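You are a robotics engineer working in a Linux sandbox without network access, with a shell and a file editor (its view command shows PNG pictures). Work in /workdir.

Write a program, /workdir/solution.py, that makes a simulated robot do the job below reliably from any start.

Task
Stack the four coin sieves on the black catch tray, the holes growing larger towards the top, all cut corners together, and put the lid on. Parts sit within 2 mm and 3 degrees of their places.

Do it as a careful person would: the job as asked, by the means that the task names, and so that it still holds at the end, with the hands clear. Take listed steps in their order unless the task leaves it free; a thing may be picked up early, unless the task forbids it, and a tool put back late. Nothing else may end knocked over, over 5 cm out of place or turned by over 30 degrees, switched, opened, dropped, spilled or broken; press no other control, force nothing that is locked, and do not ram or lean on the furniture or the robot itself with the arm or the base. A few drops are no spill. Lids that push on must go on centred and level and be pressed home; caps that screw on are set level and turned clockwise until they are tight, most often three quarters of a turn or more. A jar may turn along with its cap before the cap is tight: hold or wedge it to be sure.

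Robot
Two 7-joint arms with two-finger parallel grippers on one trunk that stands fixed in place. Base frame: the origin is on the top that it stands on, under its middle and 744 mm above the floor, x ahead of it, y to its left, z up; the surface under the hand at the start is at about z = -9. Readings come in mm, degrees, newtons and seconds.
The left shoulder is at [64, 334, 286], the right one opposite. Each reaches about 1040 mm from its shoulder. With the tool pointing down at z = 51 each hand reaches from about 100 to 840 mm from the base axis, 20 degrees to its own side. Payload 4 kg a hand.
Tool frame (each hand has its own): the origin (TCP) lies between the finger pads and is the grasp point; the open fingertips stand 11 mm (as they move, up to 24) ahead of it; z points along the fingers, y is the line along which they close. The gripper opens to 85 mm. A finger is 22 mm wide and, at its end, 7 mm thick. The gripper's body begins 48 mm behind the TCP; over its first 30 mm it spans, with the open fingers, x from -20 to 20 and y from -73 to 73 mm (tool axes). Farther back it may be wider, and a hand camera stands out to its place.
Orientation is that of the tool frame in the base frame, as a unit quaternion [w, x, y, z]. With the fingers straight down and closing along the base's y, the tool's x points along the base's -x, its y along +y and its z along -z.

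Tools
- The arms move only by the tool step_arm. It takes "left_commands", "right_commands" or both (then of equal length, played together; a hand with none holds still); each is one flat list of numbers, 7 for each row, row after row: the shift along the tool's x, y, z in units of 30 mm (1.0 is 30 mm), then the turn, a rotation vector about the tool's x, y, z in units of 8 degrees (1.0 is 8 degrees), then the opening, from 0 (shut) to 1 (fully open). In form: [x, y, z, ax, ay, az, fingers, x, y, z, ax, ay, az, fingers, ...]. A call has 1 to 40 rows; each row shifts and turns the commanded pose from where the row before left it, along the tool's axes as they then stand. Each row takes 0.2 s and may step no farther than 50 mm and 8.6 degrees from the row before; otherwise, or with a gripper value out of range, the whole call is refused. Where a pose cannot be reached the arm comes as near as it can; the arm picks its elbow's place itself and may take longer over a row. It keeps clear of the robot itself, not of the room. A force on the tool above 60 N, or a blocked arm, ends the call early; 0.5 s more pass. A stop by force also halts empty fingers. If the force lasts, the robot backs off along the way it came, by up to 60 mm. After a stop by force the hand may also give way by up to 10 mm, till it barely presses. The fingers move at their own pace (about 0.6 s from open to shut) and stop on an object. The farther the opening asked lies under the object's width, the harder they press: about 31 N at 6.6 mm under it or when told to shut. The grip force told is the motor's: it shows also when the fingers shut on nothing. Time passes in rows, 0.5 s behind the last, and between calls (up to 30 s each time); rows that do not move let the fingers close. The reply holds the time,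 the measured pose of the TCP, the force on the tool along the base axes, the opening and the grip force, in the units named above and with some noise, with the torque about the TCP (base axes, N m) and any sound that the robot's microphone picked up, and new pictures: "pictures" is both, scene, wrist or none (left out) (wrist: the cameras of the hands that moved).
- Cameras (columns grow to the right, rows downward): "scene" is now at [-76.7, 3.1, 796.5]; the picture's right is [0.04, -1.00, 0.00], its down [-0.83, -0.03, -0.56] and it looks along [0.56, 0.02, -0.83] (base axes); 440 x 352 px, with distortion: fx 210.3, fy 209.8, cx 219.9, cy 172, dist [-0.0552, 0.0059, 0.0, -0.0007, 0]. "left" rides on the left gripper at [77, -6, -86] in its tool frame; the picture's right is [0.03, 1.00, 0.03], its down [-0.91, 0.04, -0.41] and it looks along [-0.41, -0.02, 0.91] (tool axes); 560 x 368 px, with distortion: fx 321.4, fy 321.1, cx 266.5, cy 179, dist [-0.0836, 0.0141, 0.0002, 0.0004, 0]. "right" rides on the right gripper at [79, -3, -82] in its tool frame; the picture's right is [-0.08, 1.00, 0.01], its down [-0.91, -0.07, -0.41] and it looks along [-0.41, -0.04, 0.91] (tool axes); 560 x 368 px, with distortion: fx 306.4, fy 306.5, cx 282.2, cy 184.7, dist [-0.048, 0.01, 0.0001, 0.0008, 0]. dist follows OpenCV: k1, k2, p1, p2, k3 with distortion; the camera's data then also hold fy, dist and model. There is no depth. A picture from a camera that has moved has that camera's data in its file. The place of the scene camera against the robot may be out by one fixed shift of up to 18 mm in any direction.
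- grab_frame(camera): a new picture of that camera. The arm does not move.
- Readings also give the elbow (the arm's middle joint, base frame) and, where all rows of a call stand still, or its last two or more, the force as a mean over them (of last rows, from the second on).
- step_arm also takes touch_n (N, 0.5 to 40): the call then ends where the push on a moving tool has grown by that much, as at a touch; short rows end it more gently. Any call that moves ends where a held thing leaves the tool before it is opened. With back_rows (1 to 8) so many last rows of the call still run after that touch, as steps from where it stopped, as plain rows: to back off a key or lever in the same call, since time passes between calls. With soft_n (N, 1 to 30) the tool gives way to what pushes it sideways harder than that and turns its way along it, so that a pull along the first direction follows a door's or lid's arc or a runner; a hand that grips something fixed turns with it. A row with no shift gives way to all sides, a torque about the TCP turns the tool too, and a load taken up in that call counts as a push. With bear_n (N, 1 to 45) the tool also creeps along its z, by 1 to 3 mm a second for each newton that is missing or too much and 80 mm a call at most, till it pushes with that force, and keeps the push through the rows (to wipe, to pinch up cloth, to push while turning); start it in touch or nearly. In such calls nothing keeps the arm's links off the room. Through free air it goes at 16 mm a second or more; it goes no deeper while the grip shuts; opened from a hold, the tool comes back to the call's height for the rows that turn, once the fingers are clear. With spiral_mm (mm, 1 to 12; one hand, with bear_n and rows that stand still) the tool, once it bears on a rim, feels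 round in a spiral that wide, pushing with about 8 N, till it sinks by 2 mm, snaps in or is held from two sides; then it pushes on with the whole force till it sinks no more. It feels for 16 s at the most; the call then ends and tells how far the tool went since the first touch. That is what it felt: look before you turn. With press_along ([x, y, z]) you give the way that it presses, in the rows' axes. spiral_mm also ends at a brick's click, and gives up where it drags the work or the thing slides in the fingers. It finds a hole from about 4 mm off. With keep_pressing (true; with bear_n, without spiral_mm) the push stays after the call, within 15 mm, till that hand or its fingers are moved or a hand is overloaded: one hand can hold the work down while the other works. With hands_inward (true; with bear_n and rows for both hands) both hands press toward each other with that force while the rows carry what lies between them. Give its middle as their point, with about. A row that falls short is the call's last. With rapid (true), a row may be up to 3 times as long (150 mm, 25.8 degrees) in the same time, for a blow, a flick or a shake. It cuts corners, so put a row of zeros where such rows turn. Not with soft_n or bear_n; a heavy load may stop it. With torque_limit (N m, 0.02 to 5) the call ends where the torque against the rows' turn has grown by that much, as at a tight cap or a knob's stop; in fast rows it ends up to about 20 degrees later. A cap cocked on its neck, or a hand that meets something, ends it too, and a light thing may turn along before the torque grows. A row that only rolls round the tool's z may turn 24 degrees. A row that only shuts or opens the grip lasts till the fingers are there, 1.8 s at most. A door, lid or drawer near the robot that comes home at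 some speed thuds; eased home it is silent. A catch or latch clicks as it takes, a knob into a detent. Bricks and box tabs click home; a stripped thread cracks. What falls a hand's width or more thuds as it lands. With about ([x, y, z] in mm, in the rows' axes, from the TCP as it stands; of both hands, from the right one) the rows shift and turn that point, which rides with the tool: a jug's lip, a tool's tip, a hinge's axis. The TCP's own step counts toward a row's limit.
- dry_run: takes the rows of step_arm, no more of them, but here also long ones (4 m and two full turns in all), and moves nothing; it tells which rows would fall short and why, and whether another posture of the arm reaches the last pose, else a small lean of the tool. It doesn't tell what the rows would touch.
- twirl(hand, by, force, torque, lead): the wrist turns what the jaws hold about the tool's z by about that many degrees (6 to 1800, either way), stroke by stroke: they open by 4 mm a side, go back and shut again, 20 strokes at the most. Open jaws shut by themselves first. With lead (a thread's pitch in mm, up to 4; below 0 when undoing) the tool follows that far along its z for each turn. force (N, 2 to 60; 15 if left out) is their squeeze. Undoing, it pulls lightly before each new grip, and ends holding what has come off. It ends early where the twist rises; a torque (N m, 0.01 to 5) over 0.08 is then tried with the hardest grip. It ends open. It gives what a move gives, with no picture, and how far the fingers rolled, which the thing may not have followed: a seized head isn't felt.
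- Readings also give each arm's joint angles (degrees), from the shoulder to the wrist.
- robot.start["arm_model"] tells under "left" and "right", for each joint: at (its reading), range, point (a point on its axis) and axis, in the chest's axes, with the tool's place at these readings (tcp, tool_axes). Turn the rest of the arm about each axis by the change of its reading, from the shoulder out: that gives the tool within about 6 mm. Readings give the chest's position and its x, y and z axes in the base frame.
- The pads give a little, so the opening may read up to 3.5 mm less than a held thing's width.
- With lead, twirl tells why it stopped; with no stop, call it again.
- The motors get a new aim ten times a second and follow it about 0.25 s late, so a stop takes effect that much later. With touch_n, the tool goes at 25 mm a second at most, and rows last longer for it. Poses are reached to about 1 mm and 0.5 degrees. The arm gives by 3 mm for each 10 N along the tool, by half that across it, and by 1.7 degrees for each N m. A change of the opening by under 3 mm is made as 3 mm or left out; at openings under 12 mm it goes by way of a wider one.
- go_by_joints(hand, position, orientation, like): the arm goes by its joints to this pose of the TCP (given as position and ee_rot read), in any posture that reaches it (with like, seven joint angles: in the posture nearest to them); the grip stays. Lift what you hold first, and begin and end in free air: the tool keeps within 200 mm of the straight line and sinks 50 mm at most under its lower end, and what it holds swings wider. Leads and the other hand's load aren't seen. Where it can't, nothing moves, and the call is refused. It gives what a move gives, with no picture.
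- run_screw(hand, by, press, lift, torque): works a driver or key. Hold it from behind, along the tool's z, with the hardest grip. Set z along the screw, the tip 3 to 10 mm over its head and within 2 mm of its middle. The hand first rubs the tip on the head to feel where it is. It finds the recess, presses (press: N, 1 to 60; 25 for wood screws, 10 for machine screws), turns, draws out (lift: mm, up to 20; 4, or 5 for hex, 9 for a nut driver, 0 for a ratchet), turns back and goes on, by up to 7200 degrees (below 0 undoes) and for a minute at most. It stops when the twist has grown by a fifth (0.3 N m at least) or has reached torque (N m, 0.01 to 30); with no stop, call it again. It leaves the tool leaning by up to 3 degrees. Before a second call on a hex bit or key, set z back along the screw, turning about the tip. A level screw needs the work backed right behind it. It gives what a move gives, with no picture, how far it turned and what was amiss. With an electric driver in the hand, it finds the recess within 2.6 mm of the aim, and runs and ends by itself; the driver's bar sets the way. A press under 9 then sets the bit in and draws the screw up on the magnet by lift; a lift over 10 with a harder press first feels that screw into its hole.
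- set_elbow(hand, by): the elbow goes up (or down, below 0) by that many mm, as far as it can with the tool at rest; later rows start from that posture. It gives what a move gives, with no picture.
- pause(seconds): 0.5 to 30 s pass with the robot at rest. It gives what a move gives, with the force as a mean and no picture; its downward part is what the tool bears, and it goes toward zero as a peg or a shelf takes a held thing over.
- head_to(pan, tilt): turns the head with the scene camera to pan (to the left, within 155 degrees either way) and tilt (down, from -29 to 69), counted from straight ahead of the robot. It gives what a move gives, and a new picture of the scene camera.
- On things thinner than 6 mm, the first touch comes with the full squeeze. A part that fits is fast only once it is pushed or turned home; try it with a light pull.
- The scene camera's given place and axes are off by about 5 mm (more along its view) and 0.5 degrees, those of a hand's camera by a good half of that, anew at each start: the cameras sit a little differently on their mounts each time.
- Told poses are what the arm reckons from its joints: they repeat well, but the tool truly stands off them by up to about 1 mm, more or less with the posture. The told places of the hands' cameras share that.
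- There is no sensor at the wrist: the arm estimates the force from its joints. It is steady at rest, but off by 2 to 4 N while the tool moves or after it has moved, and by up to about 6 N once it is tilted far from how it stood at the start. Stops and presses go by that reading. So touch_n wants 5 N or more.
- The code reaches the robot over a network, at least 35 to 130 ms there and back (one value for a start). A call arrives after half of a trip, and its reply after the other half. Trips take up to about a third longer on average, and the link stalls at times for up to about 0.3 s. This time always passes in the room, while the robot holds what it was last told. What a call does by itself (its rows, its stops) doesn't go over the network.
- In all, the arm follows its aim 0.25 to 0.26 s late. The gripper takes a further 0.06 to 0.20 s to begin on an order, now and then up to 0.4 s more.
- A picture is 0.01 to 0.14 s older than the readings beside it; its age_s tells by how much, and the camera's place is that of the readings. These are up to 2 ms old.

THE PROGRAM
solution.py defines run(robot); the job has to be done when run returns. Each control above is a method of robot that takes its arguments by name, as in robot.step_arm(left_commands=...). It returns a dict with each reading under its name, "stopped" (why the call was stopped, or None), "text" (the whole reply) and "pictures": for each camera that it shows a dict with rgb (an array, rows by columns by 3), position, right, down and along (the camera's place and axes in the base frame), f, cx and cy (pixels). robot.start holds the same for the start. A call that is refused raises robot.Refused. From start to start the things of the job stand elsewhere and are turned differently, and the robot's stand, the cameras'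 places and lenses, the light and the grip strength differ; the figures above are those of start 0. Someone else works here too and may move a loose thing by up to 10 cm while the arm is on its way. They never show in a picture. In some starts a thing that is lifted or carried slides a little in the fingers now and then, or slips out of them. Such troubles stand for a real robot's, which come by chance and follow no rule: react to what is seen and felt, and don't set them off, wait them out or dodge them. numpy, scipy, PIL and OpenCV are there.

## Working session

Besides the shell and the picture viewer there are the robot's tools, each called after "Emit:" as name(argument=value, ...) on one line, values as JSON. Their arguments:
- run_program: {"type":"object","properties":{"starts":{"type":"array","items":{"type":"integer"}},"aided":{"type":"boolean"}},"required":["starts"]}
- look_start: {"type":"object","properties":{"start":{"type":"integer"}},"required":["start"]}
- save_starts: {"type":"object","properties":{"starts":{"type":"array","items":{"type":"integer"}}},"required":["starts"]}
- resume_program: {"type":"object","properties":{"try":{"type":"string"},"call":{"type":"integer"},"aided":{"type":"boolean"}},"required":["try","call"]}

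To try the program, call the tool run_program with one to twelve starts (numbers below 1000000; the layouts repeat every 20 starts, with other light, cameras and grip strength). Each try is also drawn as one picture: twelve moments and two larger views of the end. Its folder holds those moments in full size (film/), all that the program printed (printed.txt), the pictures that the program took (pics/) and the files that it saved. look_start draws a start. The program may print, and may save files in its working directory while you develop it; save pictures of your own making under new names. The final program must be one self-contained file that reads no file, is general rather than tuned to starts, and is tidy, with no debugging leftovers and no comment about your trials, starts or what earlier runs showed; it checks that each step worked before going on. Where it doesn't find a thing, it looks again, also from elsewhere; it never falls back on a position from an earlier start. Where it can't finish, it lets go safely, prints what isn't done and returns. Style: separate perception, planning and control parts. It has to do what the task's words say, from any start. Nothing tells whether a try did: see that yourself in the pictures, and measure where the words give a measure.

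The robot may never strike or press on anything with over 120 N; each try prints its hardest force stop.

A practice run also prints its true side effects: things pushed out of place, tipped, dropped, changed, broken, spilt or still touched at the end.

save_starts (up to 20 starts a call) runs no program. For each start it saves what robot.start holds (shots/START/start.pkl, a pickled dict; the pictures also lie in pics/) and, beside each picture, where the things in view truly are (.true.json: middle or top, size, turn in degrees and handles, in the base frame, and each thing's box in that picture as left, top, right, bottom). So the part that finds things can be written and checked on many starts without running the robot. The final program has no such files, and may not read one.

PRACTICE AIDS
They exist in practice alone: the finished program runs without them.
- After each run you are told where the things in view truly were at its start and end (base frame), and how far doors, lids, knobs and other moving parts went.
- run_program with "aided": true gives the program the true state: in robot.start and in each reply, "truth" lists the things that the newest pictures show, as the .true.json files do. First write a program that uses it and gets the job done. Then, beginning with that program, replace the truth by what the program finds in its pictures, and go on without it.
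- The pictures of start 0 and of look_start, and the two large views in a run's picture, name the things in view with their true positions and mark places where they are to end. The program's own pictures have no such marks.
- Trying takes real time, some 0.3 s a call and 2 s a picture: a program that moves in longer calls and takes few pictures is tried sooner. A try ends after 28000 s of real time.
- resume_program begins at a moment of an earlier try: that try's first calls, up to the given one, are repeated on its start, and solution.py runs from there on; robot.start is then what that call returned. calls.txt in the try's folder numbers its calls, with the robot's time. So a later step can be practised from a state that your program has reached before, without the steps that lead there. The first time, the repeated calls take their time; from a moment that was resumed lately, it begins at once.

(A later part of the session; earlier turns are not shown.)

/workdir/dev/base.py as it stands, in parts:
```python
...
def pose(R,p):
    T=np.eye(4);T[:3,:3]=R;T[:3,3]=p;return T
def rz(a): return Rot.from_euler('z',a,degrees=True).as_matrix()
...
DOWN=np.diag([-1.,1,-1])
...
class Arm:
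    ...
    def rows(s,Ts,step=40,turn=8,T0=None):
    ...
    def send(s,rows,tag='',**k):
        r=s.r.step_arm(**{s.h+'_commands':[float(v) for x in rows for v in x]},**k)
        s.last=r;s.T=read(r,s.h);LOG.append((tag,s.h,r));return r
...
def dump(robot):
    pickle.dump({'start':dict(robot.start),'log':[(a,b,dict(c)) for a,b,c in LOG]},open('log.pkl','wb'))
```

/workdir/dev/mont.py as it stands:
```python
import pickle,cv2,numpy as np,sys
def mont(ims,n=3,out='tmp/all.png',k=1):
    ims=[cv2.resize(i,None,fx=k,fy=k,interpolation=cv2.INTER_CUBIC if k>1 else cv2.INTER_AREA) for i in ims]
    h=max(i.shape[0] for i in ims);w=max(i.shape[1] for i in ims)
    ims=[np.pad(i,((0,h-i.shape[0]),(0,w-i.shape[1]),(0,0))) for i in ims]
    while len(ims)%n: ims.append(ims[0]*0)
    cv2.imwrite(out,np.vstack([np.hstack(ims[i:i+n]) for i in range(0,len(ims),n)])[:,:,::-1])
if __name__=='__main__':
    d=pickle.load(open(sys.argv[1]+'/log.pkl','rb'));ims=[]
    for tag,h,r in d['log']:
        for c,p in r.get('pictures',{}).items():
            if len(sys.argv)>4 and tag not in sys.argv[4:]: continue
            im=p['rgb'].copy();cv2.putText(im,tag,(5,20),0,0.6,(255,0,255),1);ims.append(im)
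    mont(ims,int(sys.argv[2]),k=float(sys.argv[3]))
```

```bash
cd /workdir; head -14 runs/003_start0/printed.txt; python3 -c "
import pickle
d=pickle.load(open('runs/003_start0/log.pkl','rb'))
for t,h,r in d['log']:
    if t in('side','t','down','shut'): print(t,[l for l in r['text'].split('\n') if not l.startswith(('left_','right_','chest','head'))], [k for k in r if not k.startswith(('left_','right_'))])
"; python3 dev/mont.py runs/003_start0 3 1 pre down shut lift hover over2 check trayside
```

```text
park left t 3.1 err [-1.2  0.8 -0.9] [0.16 0.16 0.32] None [22.4, 63.5, 126.7, 99.0, -54.0, 117.4, -175.2] [0.9, -0.4, 0.5] 85.1
pre right t 8.3 err [ 0.6 -0.6 -0.6] [-0.23 -0.02  0.04] None [49.4, 28.4, 7.7, 124.4, -7.6, 27.7, -25.8] [0.3, -0.3, -1.7] 25.5
again right t 9.0 err [-0.4  0.3  0.6] [ 0.33  0.14 -0.07] None [49.0, 28.1, 7.2, 124.7, -7.9, 27.4, -25.3] [0.0, -0.4, -1.4] 25.5
again right t 9.8 err [-0.6  0.4 -0.5] [-0.11 -0.01 -0.07] None [49.6, 28.4, 7.7, 124.4, -7.6, 27.7, -25.9] [0.1, -0.8, -1.6] 25.5
again right t 10.6 err [0.6 0.2 0.7] [-0.11 -0.01 -0.07] None [49.5, 28.3, 7.7, 124.2, -7.5, 28.0, -25.9] [0.7, -0.5, -1.4] 25.5
still grip 0.3058823529411765 [309.0, -91.1, 68.3] 25.5 0.0 [0.7, -0.5, -1.4] [0.16, -0.02, -0.1] None
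still grip 0.3058823529411765 [309.0, -91.1, 68.3] 25.5 0.0 [0.6, -0.5, -1.4] [0.16, -0.03, -0.11] None
down right t 14.1 err [-0.5 -0.4 -0.7] [-0.23 -0.02 -0.07] None [48.1, 33.7, 5.9, 125.8, -8.9, 21.0, -24.7] [-0.3, 0.3, -0.9] 25.5
shut grip 0 [308.1, -91.9, 32.2] 2.9 25.8 [-0.4, 0.1, -0.1] [0.18, -0.05, 0.08] None
lift right t 17.1 err [ 0.8  0.2 -0.1] [-0.1  -0.12  0.04] None [51.7, 23.5, 10.5, 122.3, -7.2, 34.8, -26.0] [0.5, 0.6, -2.5] 2.9
hover right t 20.7 err [ 0.3  0.3 -0.8] [ 0.02 -0.16  0.23] None [50.7, 41.2, -14.9, 94.5, 13.7, 46.2, 31.4] [0.2, -0.1, -1.2] 2.9
over right t 21.8 err [0.1 0.1 0.4] [ 0.02 -0.16 -0.19] None [55.3, 41.8, -14.7, 95.0, 13.9, 45.1, 27.2] [0.3, -0.4, -0.1] 2.9
over2 right t 23.0 err [ 0.2 -0.2  0.3] [ 0.03  0.41 -0.19] None [54.9, 41.6, -14.9, 95.6, 13.8, 44.3, 27.4] [-0.4, -0.9, -0.5] 2.9
8 [269.7, 113.7, 65.7] [-0.003, 0.619, 0.785, 0.002] [0.8, 0.4, -2.2] [-0.11, 0.21, 0.09] None
down ['time_s: 14.1', "right joints allow a turn about the tool's z of: [210.0, -280.0]"] ['stopped', 'text', 'time_s', "right joints allow a turn about the tool's z of", 'chest position', 'chest axes', 'head pan, tilt', 'truth', 'pictures']
shut ['time_s: 15.3', "right joints allow a turn about the tool's z of: [210.0, -280.0]"] ['stopped', 'text', 'time_s', "right joints allow a turn about the tool's z of", 'chest position', 'chest axes', 'head pan, tilt', 'truth', 'pictures']
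side ['time_s: 35.7', 'right hand out of reach, approached as far as the arm can: row 1 (row 1: the arm would meet the other arm; short by 5.0 mm and 4.0 degrees)', "right joints allow a turn about the tool's z of: [30.0, -130.0]"] ['stopped', 'text', 'time_s', 'right hand out of reach, approached as far as the arm can', "right joints allow a turn about the tool's z of", 'chest position', 'chest axes', 'head pan, tilt', 'truth', 'pictures']
t ['time_s: 36.5', 'right hand out of reach, approached as far as the arm can: row 1 (row 1: the arm would meet the other arm; short by 19.0 mm and 7.0 degrees)', "right joints allow a turn about the tool's z of: [0.0, -120.0]"] ['stopped', 'text', 'time_s', 'right hand out of reach, approached as far as the arm can', "right joints allow a turn about the tool's z of", 'chest position', 'chest axes', 'head pan, tilt', 'truth', 'pictures']
```

View /workdir/tmp/all.png

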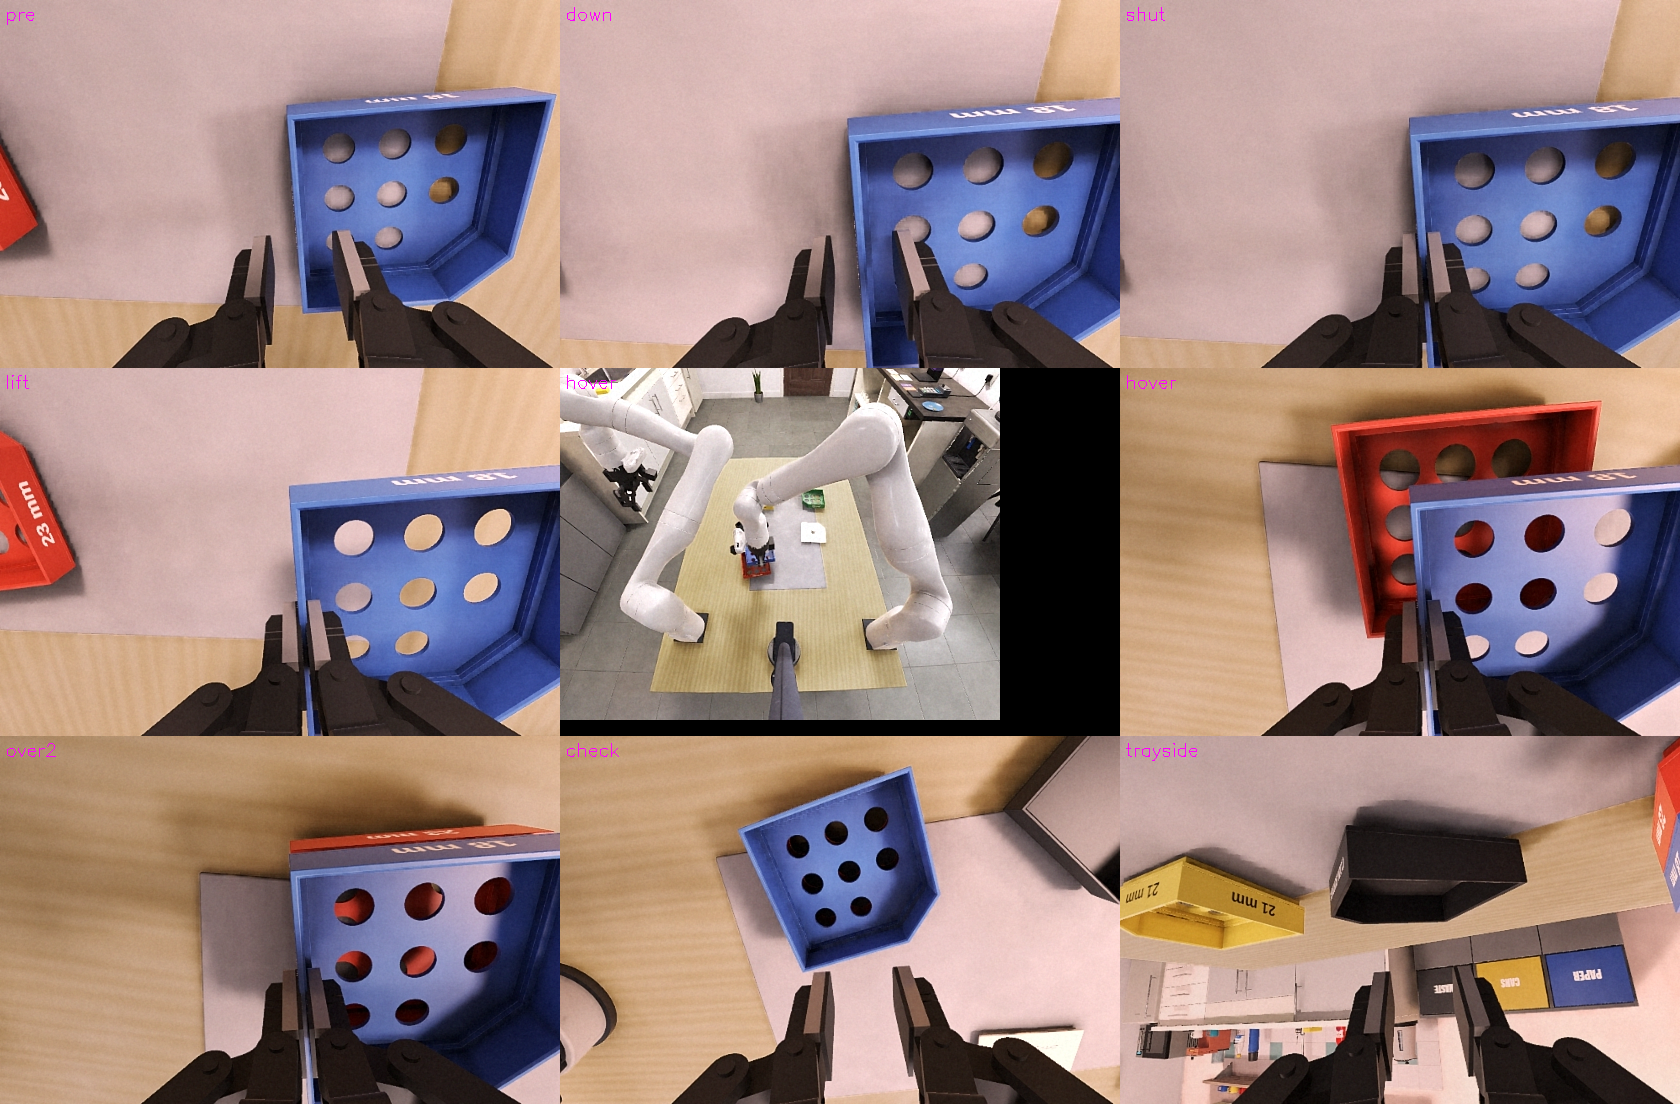

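```bash
cd /workdir; cat > dev/p3.py <<'EOF'
def run(robot):
    try: main(robot)
    finally: dump(robot)
def tr(x,y,z): return pose(np.eye(3),[x,y,z])
def main(robot):
    np.set_printoptions(precision=2,suppress=True)
    a=Arm(robot,'right');l=Arm(robot,'left')
    r=l.go(pose(rz(-90)@DOWN,[380,560,300]),tag='park');print(r['left_elbow'])
    rng=np.random.default_rng(0)
    def go(T,tag,**k):
        r=a.send(a.rows([T])+[[0]*6+[1]]*k.pop('hold',0),pictures='none',**k);M=a.T;a.T=T
        print(tag,M[:3,3]-T[:3,3],Rot.from_matrix(M[:3,:3]@T[:3,:3].T).as_rotvec(degrees=True));return M
    for i in range(4):
        T=pose(rz(rng.uniform(-200,-60))@DOWN,[rng.uniform(400,600),rng.uniform(-100,100),200])
        M=go(T,'far')
        go(T,' still')
        for k in range(3):
            M=go(tr(*(T[:3,3]-M[:3,3]))@a.T,' fix');print('      left',M[:3,3]-T[:3,3])
        for k in range(2): go(tr(0,0,-5)@a.T,' down')
        go(tr(0,0,-10)@a.T,' touch',touch_n=6)
    r=robot.set_elbow(hand='left',by=100);print(r['left_elbow'],r['left_joint angles'],r['left_position'],r['stopped'],list(r))
EOF
cat dev/base.py dev/p3.py > solution.py
```

```text
(no output)
```

Emit:
run_program(starts=[0], aided=true)

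```text
start 0: the program ran to its end; ended at 37 s after 34 calls; force stops 0; side effects: none; picture: runs/004_start0/film.png
truly, at the start (base frame, mm): catch tray middle [520.0, 164.0, 11.0], turned 47.0 degrees; blue coin sieve middle [318.0, -144.0, 11.0], turned -80.0 degrees; yellow coin sieve middle [688.0, 126.0, 11.0], turned 1.0 degrees; red coin sieve middle [322.0, 126.0, 11.0], turned 13.0 degrees; green coin sieve middle [704.0, -128.0, 11.0], turned -179.0 degrees; sorter lid middle [497.0, -121.0, 12.0], turned -1.0 degrees; grey desk pad middle [525.0, 9.0, -7.0], turned -176.0 degrees
truly, at the end (base frame, mm): catch tray middle [520.0, 164.0, 11.0], turned 47.0 degrees; blue coin sieve middle [318.0, -144.0, 11.0], turned -80.0 degrees; yellow coin sieve middle [688.0, 126.0, 11.0], turned 1.0 degrees; red coin sieve middle [322.0, 126.0, 11.0], turned 13.0 degrees; green coin sieve middle [704.0, -128.0, 11.0], turned -179.0 degrees; sorter lid middle [497.0, -121.0, 12.0], turned -1.0 degrees; grey desk pad middle [525.0, 9.0, -7.0], turned -176.0 degrees
 3.0 err [0.3 0.1 0.4] [-0.08 -0.24  0.16] None [1.6, 15.5, 49.1, 94.5, -12.2, 75.6, -40.3] [0.3, -0.8, 0.1] 85.1
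[177.1, 334.0, 689.9]
far [-0.06 -0.29 -0.8 ] [-0.13  0.19  0.14]
 still [-0.16 -0.39  0.  ] [-0.13  0.19  0.05]
 fix [-0.11  0.21  0.3 ] [-0.13  0.19  0.05]
      left [-0.06  0.51  1.1 ]
 fix [-0.17 -0.18  0.2 ] [-0.13  0.19  0.05]
      left [-0.06 -0.39 -0.1 ]
 fix [-0.23 -0.48  0.2 ] [-0.13  0.19  0.05]
      left [-0.06 -0.29  0.  ]
 down [-0.23 -0.58 -0.4 ] [-0.04  0.25  0.05]
 down [ 0.47 -0.08 -0.3 ] [-0.13  0.19  0.05]
 touch [-0.43 -0.68 -0.4 ] [-0.13  0.19  0.05]
far [ 0.15  0.05 -0.6 ] [-0.19  0.26 -0.37]
 still [ 0.05 -0.25 -0.2 ] [-0.08  0.24 -0.26]
 fix [ 0.19 -0.2  -0.7 ] [-0.08  0.24 -0.15]
      left [ 0.05 -0.25 -0.1 ]
 fix [ 0.24 -0.45 -0.9 ] [-0.08  0.24 -0.15]
      left [ 0.05 -0.25 -0.2 ]
 fix [ 0.18 -0.7  -0.3 ] [-0.1   0.13 -0.26]
      left [-0.05 -0.25  0.6 ]
 down [ 0.18 -0.5  -0.3 ] [-0.19  0.26 -0.26]
 down [-0.02 -0.1  -0.9 ] [-0.08  0.24 -0.15]
 touch [-0.12 -0.3  -1.  ] [-0.19  0.26 -0.15]
far [-0.3  -0.72 -0.5 ] [0.1  0.06 0.  ]
 still [-0.5  -0.32 -0.9 ] [-0.03  0.25 -0.25]
 fix [ 0.2  -0.25 -1.  ] [-0.03  0.25 -0.25]
      left [ 0.5   0.48 -0.5 ]
 fix [-0.5  -0.07 -0.5 ] [ 0.13  0.22 -0.25]
      left [-0.7   0.18  0.5 ]
 fix [-0.1  0.  -1. ] [-0.03  0.25 -0.25]
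      left [ 0.4   0.08 -0.5 ]
 down [-0.2  0.2 -1. ] [-0.03  0.25 -0.25]
 down [-0.1 -0.1 -1.1] [-0.03  0.25 -0.25]
 touch [-0.1  0.  -1.3] [-0.03  0.25 -0.25]
far [-1.17 -0.25 -0.7 ] [ 0.22 -0.29  0.28]
 still [-0.77 -0.25 -1.5 ] [ 0.06 -0.32 -0.04]
 fix [-0.34 -0.3  -1.5 ] [ 0.06 -0.32 -0.04]
      left [ 0.83 -0.05 -0.8 ]
 fix [-0.61 -0.44 -1.2 ] [ 0.06 -0.32 -0.04]
      left [-0.27 -0.15  0.3 ]
 fix [-0.78 -0.59 -1.  ] [ 0.06 -0.32 -0.04]
      left [-0.17 -0.15  0.2 ]
 down [-0.68 -0.59 -1.  ] [ 0.12 -0.22 -0.04]
 down [-0.38 -0.29 -1.6 ] [ 0.06 -0.32 -0.04]
 touch [-0.48 -0.39 -1.8 ] [ 0.12 -0.22 -0.04]
[157.1, 355.1, 695.1] [-11.0, 13.3, 31.5, 94.2, -7.2, 74.6, -46.2] [380.3, 560.0, 300.5] None ['stopped', 'text', 'time_s', 'left_position', 'left_ee_rot', 'left_force', 'left_ft_torque', 'left_gripper_width', 'left_finger_force', 'left_joint angles', 'left_elbow', 'left hand out of reach, approached as far as the arm can', 'right_position', 'right_ee_rot', 'right_force', 'right_ft_torque', 'right_gripper_width', 'right_finger_force', 'right_joint angles', 'right_elbow', 'chest position', 'chest axes', 'head pan, tilt', 'truth', 'pictures']
```

```bash
cd /workdir; head -24 runs/004_start0/printed.txt
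```

```text
park left t 3.0 err [0.3 0.1 0.4] [-0.08 -0.24  0.16] None [1.6, 15.5, 49.1, 94.5, -12.2, 75.6, -40.3] [0.3, -0.8, 0.1] 85.1
[177.1, 334.0, 689.9]
far [-0.06 -0.29 -0.8 ] [-0.13  0.19  0.14]
 still [-0.16 -0.39  0.  ] [-0.13  0.19  0.05]
 fix [-0.11  0.21  0.3 ] [-0.13  0.19  0.05]
      left [-0.06  0.51  1.1 ]
 fix [-0.17 -0.18  0.2 ] [-0.13  0.19  0.05]
      left [-0.06 -0.39 -0.1 ]
 fix [-0.23 -0.48  0.2 ] [-0.13  0.19  0.05]
      left [-0.06 -0.29  0.  ]
 down [-0.23 -0.58 -0.4 ] [-0.04  0.25  0.05]
 down [ 0.47 -0.08 -0.3 ] [-0.13  0.19  0.05]
 touch [-0.43 -0.68 -0.4 ] [-0.13  0.19  0.05]
far [ 0.15  0.05 -0.6 ] [-0.19  0.26 -0.37]
 still [ 0.05 -0.25 -0.2 ] [-0.08  0.24 -0.26]
 fix [ 0.19 -0.2  -0.7 ] [-0.08  0.24 -0.15]
      left [ 0.05 -0.25 -0.1 ]
 fix [ 0.24 -0.45 -0.9 ] [-0.08  0.24 -0.15]
      left [ 0.05 -0.25 -0.2 ]
 fix [ 0.18 -0.7  -0.3 ] [-0.1   0.13 -0.26]
      left [-0.05 -0.25  0.6 ]
 down [ 0.18 -0.5  -0.3 ] [-0.19  0.26 -0.26]
 down [-0.02 -0.1  -0.9 ] [-0.08  0.24 -0.15]
 touch [-0.12 -0.3  -1.  ] [-0.19  0.26 -0.15]
```

```bash
cd /workdir; mkdir -p src; cat > src/a_common.py <<'EOF'
"""Stacks the coin sieves on the catch tray, smallest holes first, and puts the lid on.

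Lengths are in mm and angles in degrees. A pose is a 4 x 4 matrix. A part's frame lies in the
middle of its rim (of the lid: its plate's top) with z up and the cut corner toward +x, -y.
"""
from dataclasses import dataclass
from itertools import product

import cv2
import numpy as np
from scipy import ndimage
from scipy.spatial.transform import Rotation

# ======================================================================================
# Geometry
# ======================================================================================

HANDS = ("right", "left")
UP = np.array([0.0, 0.0, 1.0])
FINGERS_DOWN = np.diag([-1.0, 1.0, -1.0, 1.0])

# Proportions of a set 110 mm wide; the scale of the set at hand is measured.
HALF = 55.0             # half the width
CUT = 28.5              # what the cut corner takes off a side
WALL = 3.0              # wall thickness
HEIGHT = 32.0           # of the tray, and of a sieve with its foot
FOOT = 7.0              # how deep a foot sinks into the part below
PLATE = 3.0             # thickness of the lid's plate
FLOOR = (28.4, 30.1)    # depth of a sieve floor's two faces under the rim
HOLE_PITCH = 29.3
KNOB_TOP, KNOB_RADIUS = 23.6, 13.2
STANDING = {"tray": HEIGHT, "sieve": HEIGHT, "lid": PLATE + FOOT}
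SIDE = {"tray": HEIGHT, "sieve": HEIGHT - FOOT, "lid": PLATE}
FINGERTIP = 24.0        # ahead of the TCP, with the fingers nearly shut


def make_pose(rotation, position):
    pose = np.eye(4)
    pose[:3, :3], pose[:3, 3] = rotation, position
    return pose


def shift(x, y, z):
    return make_pose(np.eye(3), (x, y, z))


def turn(x, y, z):
    return make_pose(Rotation.from_rotvec((x, y, z), degrees=True).as_matrix(), 0.0)


def from_twist(twist):
    """The pose made of a shift and a rotation vector."""
    return shift(*twist[:3]) @ turn(*twist[3:])


def to_twist(pose):
    return np.r_[pose[:3, 3], Rotation.from_matrix(pose[:3, :3]).as_rotvec(degrees=True)]


def inverse(pose):
    return make_pose(pose[:3, :3].T, -pose[:3, :3].T @ pose[:3, 3])


def transform(pose, points):
    return points @ pose[:3, :3].T + pose[:3, 3]


def unit(vectors):
    return vectors / np.maximum(np.linalg.norm(vectors, axis=-1, keepdims=True), 1e-12)


def wrap(angle):
    return (angle + 180.0) % 360.0 - 180.0


def bearing(vector):
    return np.degrees(np.arctan2(vector[1], vector[0]))


def angle_between(a, b):
    return np.degrees(np.arccos(np.clip(unit(a) @ unit(b), -1.0, 1.0)))


def tilt_of(pose):
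    return angle_between(pose[:3, 2], UP)


def level_pose(x, y, z, yaw):
    return shift(x, y, z) @ turn(0, 0, yaw)


def corners(inset=0.0):
    """The five corners of the outline, anticlockwise."""
    half = HALF - inset
    short = HALF - CUT - inset * np.tan(np.pi / 8)
    return np.array([[half, -short], [half, half], [-half, half], [-half, -half], [short, -half]])


def outline(spacing, inset=0.0, z=0.0, spare=4.0):
    """Points along the outline that keep `spare` off its corners, their outward normals
    and the numbers of their sides."""
    points, normals, sides = [], [], []
    ends = corners(inset)
    for side, (a, b) in enumerate(zip(ends, np.roll(ends, -1, axis=0))):
        length, along = np.linalg.norm(b - a), unit(b - a)
        for distance in np.linspace(spare, length - spare, int(length / spacing) + 1):
            points.append([*(a + along * distance), z])
            normals.append([along[1], -along[0], 0.0])
            sides.append(side)
    return np.array(points), np.array(normals), np.array(sides)


def beyond_outline(points):
    """How far points of a part's frame lie outside its outline; negative inside."""
    x, y = points[..., 0], points[..., 1]
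    return np.maximum(np.maximum(abs(x), abs(y)) - HALF, (x - y - 2 * HALF + CUT) / np.sqrt(2))


def tool_pose(reading, hand):
    w, x, y, z = reading[hand + "_ee_rot"]
    return make_pose(Rotation.from_quat([x, y, z, w]).as_matrix(), reading[hand + "_position"])


@dataclass(eq=False)
class Part:
    kind: str                   # "tray", "sieve" or "lid"
    pose: np.ndarray
    colour: np.ndarray = None   # luma and two chroma values
    hole: float = 0.0           # diameter of a sieve's holes

    def __str__(self):
        return f"sieve with {self.hole:.0f} mm holes" if self.kind == "sieve" else self.kind


EOF
cat > src/c_plan.py <<'EOF'
# ======================================================================================
# Planning
# ======================================================================================

WALL_OPENING, KNOB_OPENING, FULL_OPENING = 24.0, 50.0, 85.0
APPROACH = 40.0         # a grasp is approached and left along the part's axis, this far
HOVER = 22.0            # height over its seat at which a held part is lined up
MAST_RADIUS = 95.0      # kept free around the robot's own axis


def split_orientation(pose):
    """A tool orientation as its heading and its lean from straight down (a rotation vector)."""
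    lean = unit(np.cross(-UP, pose[:3, 2])) * angle_between(-UP, pose[:3, 2])
    return bearing((turn(*-lean) @ pose)[:3, 0]), lean


def join_orientation(heading, lean):
    return turn(*lean) @ turn(0, 0, heading + 180.0) @ FINGERS_DOWN


class Reach:
    """What an arm can do with its elbow up."""

    def __init__(self, start, hand):
        model = start["arm_model"][hand]
        joints = np.array(model["point"]) @ np.array(start["chest axes"]) + start["chest position"]
        self.shoulder = joints[1]
        self.upper = np.linalg.norm(joints[3] - joints[1])
        self.fore = np.linalg.norm(joints[5] - joints[3])
        self.tool = np.linalg.norm(np.subtract(model["tcp"], model["point"][5]))

    def to_wrist(self, pose):
        return pose[:3, 3] - self.tool * pose[:3, 2] - self.shoulder

    def heading(self, pose):
        """The tool's heading, unwrapped so that the last joint's stops lie at its ends."""
        outward = bearing(self.to_wrist(pose))
        return outward + wrap(split_orientation(pose)[0] - outward)

    def strain(self, pose):
        """0 for an easy pose, growing toward the joints' limits, infinite beyond them."""
        wrist = self.to_wrist(pose)
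        span = np.linalg.norm(wrist)
        slack = self.upper + self.fore - span
        if slack < 12.0 or np.hypot(*wrist[:2]) < 290.0:
            return np.inf
        dip = np.arccos((span ** 2 + self.fore ** 2 - self.upper ** 2) / (2 * span * self.fore))
        elbow_axis = unit(np.cross(UP, wrist))
        forearm = Rotation.from_rotvec(elbow_axis * dip).apply(unit(wrist))
        bend = angle_between(forearm, pose[:3, 2])
        bend_axis = np.cross(forearm, pose[:3, 2])
        margins = np.array([(slack - 12.0) / 50.0, (bend - 12.0) / 20.0, (112.0 - bend) / 15.0,
                            (158.0 - angle_between(bend_axis, -pose[:3, 1])) / 35.0,
                            (165.0 - abs(self.heading(pose) - bearing(wrist))) / 35.0,
                            (70.0 - angle_between(bend_axis, elbow_axis)) / 30.0])
        return np.inf if margins.min() < 0 else np.sum(np.clip(1 - margins, 0, 1) ** 2)

    def sweep(self, start, goal, stride=35.0, swing=7.0):
        """Poses from start to goal, turning the way that the last joint allows."""
        first = np.r_[start[:3, 3], self.heading(start), split_orientation(start)[1]]
        last = np.r_[goal[:3, 3], self.heading(goal), split_orientation(goal)[1]]
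        change = last - first
        count = int(max(np.linalg.norm(change[:3]) / stride, np.linalg.norm(change[3:]) / swing))
        return [shift(*state[:3]) @ join_orientation(state[3], state[4:])
                for state in np.linspace(first, last, count + 2)]

    def parking(self):
        """A pose out at the arm's own side that leaves the work to the other arm."""
        outward = turn(0, 0, 50.0 * np.sign(self.shoulder[1]))
        return shift(*self.shoulder) @ outward @ shift(400, 0, 0) @ join_orientation(0, (0, 0, 0))


def hand_points(opening):
    """Points on the hull of the fingers, the gripper and its camera, in the tool frame."""
    layers = [(-11, 11, opening / 2 + 8, FINGERTIP), (-14, 14, opening / 2 + 16, -5),
              (-20, 20, opening / 2 + 38, -25), (-20, 20, 73, -48),
              (-45, 45, 73, -78), (40, 105, 48, -66)]
    return np.array([(x, y, z) for back, front, half, z in layers
                     for x in np.linspace(back, front, 3) for y in np.linspace(-half, half, 5)])


def underside(kind, scale):
    """Points under a part, in its own frame."""
    rings = [outline(20.0, inset, -STANDING[kind], 0.0)[0] for inset in (0.0, 30.0)]
    return np.vstack(rings) * scale


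def gaps(points, part, scale):
    """How far points lie beside a part, and how far above it."""
    local = transform(inverse(part.pose), points)
    top = KNOB_TOP * scale if part.kind == "lid" else 0.0
    return beyond_outline(local / scale) * scale, local[:, 2] - top


def clearance(points, obstacles, scale):
    """The least distance of the points from the obstacles and from the robot's mast."""
    from_mast = np.hypot(points[:, 0], points[:, 1]).min() - MAST_RADIUS
    return min([from_mast] + [np.maximum(*gaps(points, part, scale)).min() for part in obstacles])


def plan_route(reach, start, goal, hull, obstacles, scale):
    """Poses from start to goal that rise wherever the hull comes near an obstacle."""
    poses = reach.sweep(start, goal)
    floors = np.full(len(poses), -np.inf)
    for (i, pose), part in product(enumerate(poses), obstacles):
        beside, above = gaps(transform(pose, hull), part, scale)
        if (beside < 30.0).any():
            floors[i] = max(floors[i], pose[2, 3] + 14.0 - above[beside < 30.0].min())
    floors = ndimage.maximum_filter1d(floors, 5, mode="nearest")
    raised = [shift(0, 0, max(floor - pose[2, 3], 0.0)) @ pose for floor, pose in zip(floors, poses)]
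    return raised + [goal]


def plan_views(reach, now, mount, target, distance, leans=(0.0, 14.0, 28.0), unlike=()):
    """Tool poses that show the target to the hand's camera, best first. They avoid the
    headings of the poses in `unlike`."""
    sight = mount[:3, 3] + distance * unit(mount[:3, :3] @ [0.0, -0.14, 1.0])
    ranked = []
    for heading, (rank, lean) in product(range(0, 360, 15), enumerate(leans)):
        pose = level_pose(*target, heading) @ FINGERS_DOWN @ turn(0, lean, 0) @ shift(*-sight)
        if clearance(transform(pose, hand_points(FULL_OPENING)), [], 1.0) < 10.0:
            continue
        cost = reach.strain(pose) + 0.3 * rank + abs(reach.heading(pose) - reach.heading(now)) / 200
        for other in unlike:
            cost += 2.0 * max(0.0, 1 - angle_between(pose[:3, 1], other[:3, 1]) / 120.0)
        if np.isfinite(cost):
            ranked.append((cost, pose))
    return sorted(ranked, key=lambda entry: entry[0])


@dataclass
class Grasp:
    tool: np.ndarray    # the tool's pose in the part's frame
    opening: float      # of the fingers on the way in and out
    width: float        # of what they close on
    cost: float


def grasps_of(kind, scale):
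    """Grasps on the lid's knob, or across a wall of the others. Leaning ones reach farther."""
    for lean in (0.0, 10.0, -8.0, 20.0, 30.0):
        tool = FINGERS_DOWN @ turn(0, lean, 0)
        corner = 11.0 * abs(np.sin(np.radians(lean)))
        if kind == "lid":
            cap = (KNOB_TOP - 3.0) * scale
            past_cap = (cap - 6.0 - corner) / np.cos(np.radians(lean))
            for heading in range(0, 360, 15):
                pose = level_pose(0, 0, cap, heading) @ tool @ shift(0, 0, past_cap - FINGERTIP)
                yield Grasp(pose, KNOB_OPENING, 2 * KNOB_RADIUS * scale, abs(lean) / 15)
        else:
            for wall, facing in product((0, 90, 180, 270), (90, -90)):
                tip = level_pose((HALF - WALL / 2) * scale, 0, corner - 19.0 * scale, facing)
                pose = turn(0, 0, wall) @ tip @ tool @ shift(0, 0, -FINGERTIP)
                yield Grasp(pose, WALL_OPENING, WALL * scale, abs(lean) / 15)


def lookout_pose(seat, in_hand, back=30.0, aside=30.0):
    """The tool's pose with the held part above and beside its seat, so that the camera
    sees both the part and the rim below it."""
    tool = seat @ shift(0, 0, HOVER) @ inverse(in_hand)
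    across = tool[:3, 1]
    ahead = np.cross(seat[:3, 2], across)
    return shift(*(aside * np.copysign(1.0, in_hand[1, 3]) * across - back * ahead)) @ tool


def plan_transfers(reaches, part, goal, obstacles, scale):
    """Ways to take a part to the goal pose as (cost, hand, grasp), best first."""
    ranked = []
    for grasp in grasps_of(part.kind, scale):
        ends = [part.pose @ grasp.tool, goal @ grasp.tool]
        hull = hand_points(grasp.opening)
        apart = [other for other in obstacles if np.linalg.norm((other.pose - goal)[:2, 3]) > HALF]
        room = min(clearance(transform(ends[0], hull), obstacles, scale),
                   clearance(transform(ends[1], hull), apart, scale))
        if room < 4.0:
            continue
        poses = ends + [place @ shift(0, 0, APPROACH) @ grasp.tool for place in (part.pose, goal)]
        poses.append(lookout_pose(goal, inverse(grasp.tool)))
        for hand, reach in reaches.items():
            cost = grasp.cost + 2 * max(0.0, 1 - room / 25.0) + max(map(reach.strain, poses))
            if np.isfinite(cost):
                ranked.append((cost, hand, grasp))
    return sorted(ranked, key=lambda entry: entry[0])


def seat_on(below, kind, scale):
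    return below @ shift(0, 0, SIDE[kind] * scale)


EOF
cat > src/d_arm.py <<'EOF'
# ======================================================================================
# Control
# ======================================================================================


class Setback(Exception):
    """A step did not work out."""


class Arm:
    """Moves one arm and keeps its latest reading."""

    def __init__(self, robot, hand):
        self.robot, self.hand = robot, hand
        self.reach = Reach(robot.start, hand)
        self.reading = robot.start
        self.aim = self.pose
        self.opening = FULL_OPENING
        self.parked = False

    @property
    def pose(self):
        return tool_pose(self.reading, self.hand)

    @property
    def width(self):
        return self.reading[self.hand + "_gripper_width"]

    @property
    def force(self):
        return np.array(self.reading[self.hand + "_force"])

    def rows(self, poses, stride, swing):
        rows, here = [], self.aim
        for pose in poses:
            step = to_twist(inverse(here) @ pose)
            count = int(np.ceil(max(np.linalg.norm(step[:3]) / stride,
                                    np.linalg.norm(step[3:]) / swing) - 1e-6))
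            for i in range(count):
                along = step[:3] @ turn(*(step[3:] * i / count))[:3, :3]
                rows.append([*(along / count / 30), *(step[3:] / count / 8)])
            here = pose
        return rows

    def commands(self, rows):
        flat = [float(value) for row in rows for value in (*row, self.opening / FULL_OPENING)]
        return {self.hand + "_commands": flat}

    def can_follow(self, stops):
        """Whether the robot's own solver gets through these poses."""
        poses = [self.aim]
        for stop in stops:
            poses += self.reach.sweep(poses[-1], stop, 250.0, 45.0)[1:]
        try:
            reply = self.robot.dry_run(**self.commands(self.rows(poses, 400.0, 90.0) + [[0] * 6]))
        except self.robot.Refused:
            return False
        return "would fall short" not in reply["text"]

    def move(self, poses, stride=40.0, rest=0, picture=False, **options):
        """Goes through the poses and rests for some rows. Returns why it stopped early, or None."""
        rows = self.rows(poses, stride, 8.0) + [[0] * 6] * rest or [[0] * 6]
        while rows:
            batch, rows = rows[:40], rows[40:]
            self.reading = self.robot.step_arm(pictures="wrist" if picture and not rows else "none",
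                                               **self.commands(batch), **options)
            trouble = self.reading["stopped"]
            if not trouble and "out of reach" in self.reading["text"]:
                trouble = "out of reach"
            if trouble:
                self.aim = self.pose
                return trouble
        aim = poses[-1] if poses else self.aim
        miss = to_twist(inverse(aim) @ self.pose)
        # Half of a small miss is scatter in the servos, not a drift of their aim.
        self.aim = aim @ from_twist(miss * (0.5 if np.linalg.norm(miss[:3]) < 2.0 else 1.0))
        return None

    def go(self, poses, **options):
        trouble = self.move(poses, **options)
        if trouble:
            raise Setback(f"the {self.hand} arm stopped: {trouble}")

    def grip(self, opening):
        self.opening = opening
        self.move([], rest=1)


EOF
cat > dev/logger.py <<'EOF'

# ---- development logging wrapper
import pickle, time
class Logged:
    def __init__(s,robot):
        s._r=robot;s.start=robot.start;s.Refused=robot.Refused;s.log=[];s.tag='';s.truth={};s._t(robot.start)
    def _t(s,r):
        for x in r.get('truth') or []: s.truth[x['name'].split()[0]]=x
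    def __getattr__(s,n):
        f=getattr(s._r,n)
        def g(**k):
            r=f(**k);s._t(r);s.log.append((s.tag,n,{a:b for a,b in k.items() if 'commands' not in a},dict(r)))
            if r.get('stopped') or 'short' in r['text'] or 'sound' in r['text']: print('   [%d]'%len(s.log),n,s.tag,r.get('time_s'),r.get('stopped'),[l for l in r['text'].split('\n') if 'short' in l or 'sound' in l])
            return r
        return g
_run=run
def run(robot):
    global ROBOT
    np.set_printoptions(precision=2,suppress=True,linewidth=200)
    ROBOT=Logged(robot)
    try: _run(ROBOT)
    finally: pickle.dump({'start':dict(robot.start),'log':ROBOT.log},open('log.pkl','wb'))
EOF
cat > dev/aided.py <<'EOF'
def run(robot):
    arms={h:Arm(robot,h) for h in HANDS};reaches={h:a.reach for h,a in arms.items()}
    mounts={}
    for h in HANDS:
        p=robot.start['pictures'][h];mounts[h]=inverse(arms[h].pose)@make_pose(np.c_[p['right'],p['down'],p['along']],p['position'])
    focal={h:robot.start['pictures'][h]['f'] for h in HANDS}
    scale=robot.truth['catch']['size'][0]/110
    parts={}
    def update():
        for n,x in robot.truth.items():
            if n not in ('catch','sorter','blue','red','green','yellow'): continue
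            k={'catch':'tray','sorter':'lid'}.get(n,'sieve')
            T=level_pose(*x['centre'],x['yaw'])@shift(0,0,(16 if k!='lid' else -6.8)*scale)
            if n in parts:
                if np.linalg.norm((parts[n].pose-T)[:3,3])>4 and n!=held[0]: print('MOVED',n,(T-parts[n].pose)[:3,3],x['yaw'],robot.tag,len(robot.log))
                parts[n].pose=T
            else: parts[n]=Part(k,T)
    held=[None]
    update()
    def travel(a,goal,hull=None,**k):
        a.go(plan_route(a.reach,a.aim,goal,hand_points(85) if hull is None else hull,[p for n,p in parts.items() if n!=held[0]],scale),**k);update()
    def use(h):
        for o,a in arms.items():
            if o!=h and not a.parked: robot.tag='park';travel(a,a.reach.parking());a.parked=True
        arms[h].parked=False;return arms[h]
    def look(h,target,dist,tag,**k):
        a=use(h);v=plan_views(a.reach,a.aim,mounts[h],target,dist,**k)
        if not v: print('no view',tag);return None
        a.opening=85;robot.tag=tag;travel(a,v[0][1],rest=1,picture=True);return a.pose
    def near(T): return min(HANDS,key=lambda h:abs(np.linalg.norm(T[:2,3]-reaches[h].shoulder[:2])-520))
    for x in (280,520,760):
        a=use('right');R=turn(0,0,180)@FINGERS_DOWN@turn(0,18,0)
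        robot.tag='survey';travel(a,shift(x,-20,420)@R@shift(*-mounts['right'][:3,3]),rest=1,picture=True)
    h=near(parts['catch'].pose);seen=[]
    for i in range(2): seen.append(look(h,parts['catch'].pose[:3,3],focal[h]*.68,'look catch',unlike=seen))
    def transfer(n,goalf,below):
        p=parts[n];others=[q for q in parts.values() if q is not p]
        plans=plan_transfers(reaches,p,goalf(),others,scale)
        if not plans: raise Setback('no plan '+n)
        h=plans[0][1];look(h,p.pose[:3,3],focal[h]*.68,'look '+n)
        for c,h,g in plan_transfers(reaches,p,goalf(),others,scale)[:6]:
            a=use(h);up=shift(0,0,APPROACH)
            if a.can_follow([p.pose@up@g.tool,p.pose@g.tool,p.pose@up@g.tool,lookout_pose(goalf(),inverse(g.tool)),goalf()@g.tool]): break
        print(n,h,round(c,2),g.cost,len(plans))
        for i in range(3):
            was=p.pose;a.opening=g.opening;robot.tag='pre '+n;travel(a,p.pose@up@g.tool,rest=1,picture=True)
            if abs(was-p.pose).max()<3: break
        robot.tag='down '+n;a.go([p.pose@g.tool],stride=10,touch_n=10);a.grip(0);held[0]=n
        ih=inverse(a.pose)@p.pose
        robot.tag='lift '+n;a.go([shift(0,0,25)@a.aim],stride=15)
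        hull=np.vstack([hand_points(20),transform(ih,underside(p.kind,scale))])
        robot.tag='hover %s %s'%(n,below);travel(a,lookout_pose(goalf(),ih),hull,rest=1,picture=True)
        print('  w',a.width,'inhand',to_twist(inverse(a.pose@ih)@p.pose),robot.truth[n]['tilt'],a.reading[h+'_joint angles'])
        ih=inverse(a.pose)@p.pose;G=goalf()
        robot.tag='over '+n;a.go([G@shift(0,0,HOVER)@inverse(ih),G@shift(0,0,12)@inverse(ih)],stride=20,rest=2);f0=a.force
        robot.tag='set '+n;t=a.move([G@shift(0,0,-2)@inverse(ih)],stride=2.5,rest=2,touch_n=7)
        print('  set',t,to_twist(inverse(G)@a.pose@ih),a.force-f0)
        a.grip(g.opening);a.go([shift(0,0,40)@a.aim],stride=20)
        p.pose=G;look(h,G[:3,3],focal[h]*.68,'check '+n);held[0]=None
        print('  result',to_twist(inverse(G)@p.pose),robot.truth[n]['tilt'],a.reading['time_s'])
    try:
        pad=robot.truth['grey'];P=level_pose(*pad['centre'],pad['yaw']);y=(inverse(P)@parts['catch'].pose)[1,3];m=pad['size'][1]/2-abs(y)
        print('tray margin',m)
        if m<15:
            G=shift(*(-np.sign(y)*P[:3,1]*min(40,28-m)))@parts['catch'].pose;G[2,3]=pad['foot_top_z'][1]+32*scale
            transfer('catch',lambda:G,'none')
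        below='catch'
        for n in ['blue','yellow','red','green','sorter']:
            transfer(n,lambda:seat_on(parts[below].pose,parts[n].kind,scale),below);below=n
    except Setback as e:
        print('SETBACK',e,robot.tag)
        n=held[0];held[0]=None;robot.tag='after';robot.pause(seconds=1);robot.grab_frame(camera='scene');update()
        if n:
            print(robot.truth[n]);h=[h for h in HANDS if not arms[h].parked][0];print(arms[h].pose[:3,3],arms[h].width)
            look(h,parts[n].pose[:3,3],350,'dropped '+n);look(h,parts[n].pose[:3,3],220,'dropped '+n)
EOF
cat src/a_common.py src/c_plan.py src/d_arm.py dev/aided.py dev/logger.py > solution.py
```

```text
(no output)
```

Emit:
run_program(starts=[1,14], aided=true)

```text
start 1: the program ran to its end; ended at 208 s after 84 calls; force stops 0; side effects: none; picture: runs/005_start1/film.png
truly, at the start (base frame, mm): catch tray middle [467.0, -115.0, 12.0], turned -26.0 degrees; blue coin sieve middle [366.0, 178.0, 12.0], turned -63.0 degrees; yellow coin sieve middle [278.0, -7.0, 12.0], turned 118.0 degrees; red coin sieve middle [524.0, 164.0, 12.0], turned -65.0 degrees; green coin sieve middle [715.0, 159.0, 12.0], turned 178.0 degrees; sorter lid middle [643.0, -61.0, 13.0], turned -123.0 degrees; grey desk pad middle [530.0, 34.0, -6.0], turned -3.0 degrees
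truly, at the end (base frame, mm): catch tray middle [469.0, -89.0, 12.0], turned -26.0 degrees; blue coin sieve middle [469.0, -89.0, 37.0], turned -26.0 degrees; yellow coin sieve middle [470.0, -89.0, 62.0], turned -26.0 degrees; red coin sieve middle [470.0, -89.0, 88.0], turned -26.0 degrees; green coin sieve middle [470.0, -90.0, 113.0], turned -26.0 degrees; sorter lid middle [470.0, -89.0, 139.0], turned -26.0 degrees; grey desk pad middle [530.0, 34.0, -6.0], turned -3.0 degrees
tray margin 2.407034078263024
catch left 0.0 0.0 61
  w 2.8 inhand [-1.08 -0.47 -0.    0.   -0.   -0.06] 0 [22.6, 60.7, -43.1, 69.9, 41.1, 64.4, 48.0]
  set None [ 0.21  0.21  0.28  0.06  0.1  -0.06] [-0.5  2.8  5.3]
  result [0.4  0.69 0.29 0.   0.   0.  ] 0 54.6
blue right 0.0 0.0 50
  w 2.8 inhand [-0.74  0.46 -0.37  0.15 -0.18 -0.05] 0 [-10.8, 58.3, -67.4, 99.2, 59.1, 66.0, -11.1]
   [29] step_arm set blue 81.8 stopped in row 8 (right hand): the force on the tool changed by as much as was asked; the commanded pose now lies on the row's line, as far along as the tool got []
  set stopped in row 8 (right hand): the force on the tool changed by as much as was asked; the commanded pose now lies on the row's line, as far along as the tool got [ 0.23  0.23  0.7   0.1  -0.06 -0.  ] [-3.4  0.8  1.9]
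  result [0.   0.   0.45 0.   0.   0.  ] 0 85.5
yellow left 0.0 0.0 48
  w 2.8 inhand [ 0.25 -0.63 -0.65 -0.08 -0.05 -0.03] 0 [32.1, 52.1, -34.8, 72.7, 30.0, 64.5, -133.7]
  set None [ 0.36 -0.14  0.24 -0.06 -0.1  -0.1 ] [0.  0.2 5. ]
  result [0.   0.   0.45 0.   0.   0.  ] 0 121.5
red right 0.0 0.0 53
  w 2.8 inhand [-0.59 -0.16  0.54 -0.15  0.04 -0.05] 0 [-12.4, 54.6, -71.7, 96.5, 54.6, 71.4, -8.3]
  set None [ 0.93  0.11  1.47 -0.19  0.12  0.  ] [0.  1.8 4.8]
  result [0.9  0.44 1.45 0.   0.   0.  ] 0 150.3
green left 0.0 0.0 16
  w 2.8 inhand [-0.79  0.29  0.05 -0.1   0.06 -0.21] 0 [18.0, 60.9, -64.6, 62.8, 52.7, 83.6, 43.9]
  set None [ 0.26 -0.16  0.31 -0.1   0.06  0.06] [-1.6 -1.1  3.2]
  result [ 0.44 -0.9   0.45  0.    0.    0.  ] 0 180.6
sorter right 0.0 0.0 111
  w 26.0 inhand [ 0.58  0.44 -0.1   0.18  0.1   0.52] 0 [-11.4, 50.4, -79.4, 97.7, 50.8, 77.2, -14.0]
   [81] step_arm set sorter 205.0 stopped in row 8 (right hand): the force on the tool changed by as much as was asked; the commanded pose now lies on the row's line, as far along as the tool got []
  set stopped in row 8 (right hand): the force on the tool changed by as much as was asked; the commanded pose now lies on the row's line, as far along as the tool got [-0.31  1.02  0.77  0.06  0.1  -0.  ] [ 2.7 -1.1  1.4]
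  result [-0.44  0.9   0.67  0.    0.    0.  ] 0 208.3

start 14: the program ran to its end; ended at 162 s after 79 calls; force stops 0; side effects: none; picture: runs/005_start14/film.png
truly, at the start (base frame, mm): catch tray middle [612.0, -97.0, 18.0], turned -104.0 degrees; blue coin sieve middle [349.0, -103.0, 18.0], turned -180.0 degrees; yellow coin sieve middle [545.0, 196.0, 18.0], turned 139.0 degrees; red coin sieve middle [841.0, -38.0, 18.0], turned -22.0 degrees; green coin sieve middle [380.0, 186.0, 18.0], turned 76.0 degrees; sorter lid middle [744.0, 140.0, 19.0], turned -89.0 degrees; grey desk pad middle [549.0, 49.0, 0.0], turned 3.0 degrees
truly, at the end (base frame, mm): catch tray middle [611.0, -78.0, 18.0], turned -104.0 degrees; blue coin sieve middle [611.0, -78.0, 45.0], turned -104.0 degrees; yellow coin sieve middle [611.0, -78.0, 71.0], turned -104.0 degrees; red coin sieve middle [612.0, -78.0, 97.0], turned -104.0 degrees; green coin sieve middle [612.0, -78.0, 123.0], turned -104.0 degrees; sorter lid middle [612.0, -78.0, 150.0], turned -104.0 degrees; grey desk pad middle [549.0, 49.0, 0.0], turned 3.0 degrees
tray margin 8.902922682526764
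catch right 0.0 0.0 51
  w 2.7 inhand [-0.66  0.35 -0.28 -0.03  0.23  0.11] 0 [13.3, 51.2, -21.1, 77.7, 20.0, 54.9, -52.8]
  set None [ 0.2   0.05 -0.66 -0.04  0.34  0.11] [1.2 1.  1. ]
  result [ 0.07  0.02 -0.29  0.    0.    0.  ] 0 42.6
blue right 0.01 0.0 40
  w 2.7 inhand [ 1.08 -1.03  0.7   0.16 -0.    0.17] 0 [16.9, 53.3, -23.3, 68.4, 20.7, 62.4, -55.5]
  set None [-0.33  0.44  1.63  0.25 -0.2  -0.11] [-2.9 -1.3  5.2]
  result [-0.97 -0.24  1.55  0.    0.    0.  ] 0 63.0
yellow right 0.0 0.0 24
  w 2.7 inhand [-1.01 -1.47  0.78  0.32 -0.17  0.11] 0 [1.5, 58.3, -46.1, 63.7, 39.5, 72.7, 32.1]
  set None [-0.08  0.4   0.73  0.11 -0.23  0.  ] [-0.3 -1.4  3.3]
  result [0.97 0.24 0.55 0.   0.   0.  ] 0 84.4
red right 2.26 1.3333333333333333 4
  w 2.7 inhand [-0.11 -0.31  0.35  0.04 -0.09 -0.16] 0 [33.1, 64.1, -8.3, 33.2, 19.9, 98.8, -141.4]
  set None [ 0.15 -0.43 -0.03  0.03  0.   -0.16] [ 0.6 -0.6  3.8]
  result [0.   0.   0.55 0.   0.   0.  ] 0 105.1
green right 0.0 0.0 32
  w 2.7 inhand [ 0.23 -1.16  0.59  0.14 -0.21 -0.11] 0 [7.1, 46.4, -34.6, 70.9, 25.7, 70.2, -55.7]
   [63] step_arm set green 130.0 stopped in row 8 (right hand): the force on the tool changed by as much as was asked; the commanded pose now lies on the row's line, as far along as the tool got []
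  set stopped in row 8 (right hand): the force on the tool changed by as much as was asked; the commanded pose now lies on the row's line, as far along as the tool got [-0.79  0.64  0.36  0.24 -0.09  0.11] [-1.2  0.2  1. ]
  result [-0.24  0.97  0.55  0.    0.    0.  ] 0 133.7
sorter left 0.67 0.6666666666666666 41
  w 26.9 inhand [ 0.8  -0.61  0.29 -0.39 -0.01  0.91] 0 [29.4, 46.0, -19.8, 61.1, 15.7, 65.2, -3.8]
  set None [ 0.04  0.45  0.73 -0.22 -0.12 -0.  ] [-2.1  0.8  4.9]
  result [0.   0.   0.73 0.   0.   0.  ] 0 161.5
```

```bash
cd /workdir; sed -i "s/^        print('  w'/        (print if abs(to_twist(inverse(a.pose@ih)@p.pose)).max()>2 or robot.truth[n]['tilt'] else lambda *a:0)(n,'  w'/; s/^        print('  set'/        ('  set'/; s/^        print(n,h,round/        (n,h,round/; s/^        print('  result'/        (print if abs(to_twist(inverse(G)@p.pose)).max()>2 else lambda *a:0)(n,'  result'/" dev/aided.py; sed -i "s/if r.get('stopped') or 'short'/if (r.get('stopped') and 'as much as was asked' not in r['stopped']) or 'short'/" dev/logger.py; sed -i 's/^HEIGHT = 32.0 /HEIGHT = 32.3 /; s/^FOOT = 7.0 /FOOT = 6.7 /; s/^PLATE = 3.0 /PLATE = 3.2 /' src/a_common.py; cat src/a_common.py src/c_plan.py src/d_arm.py dev/aided.py dev/logger.py > solution.py
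```

```text
(no output)
```

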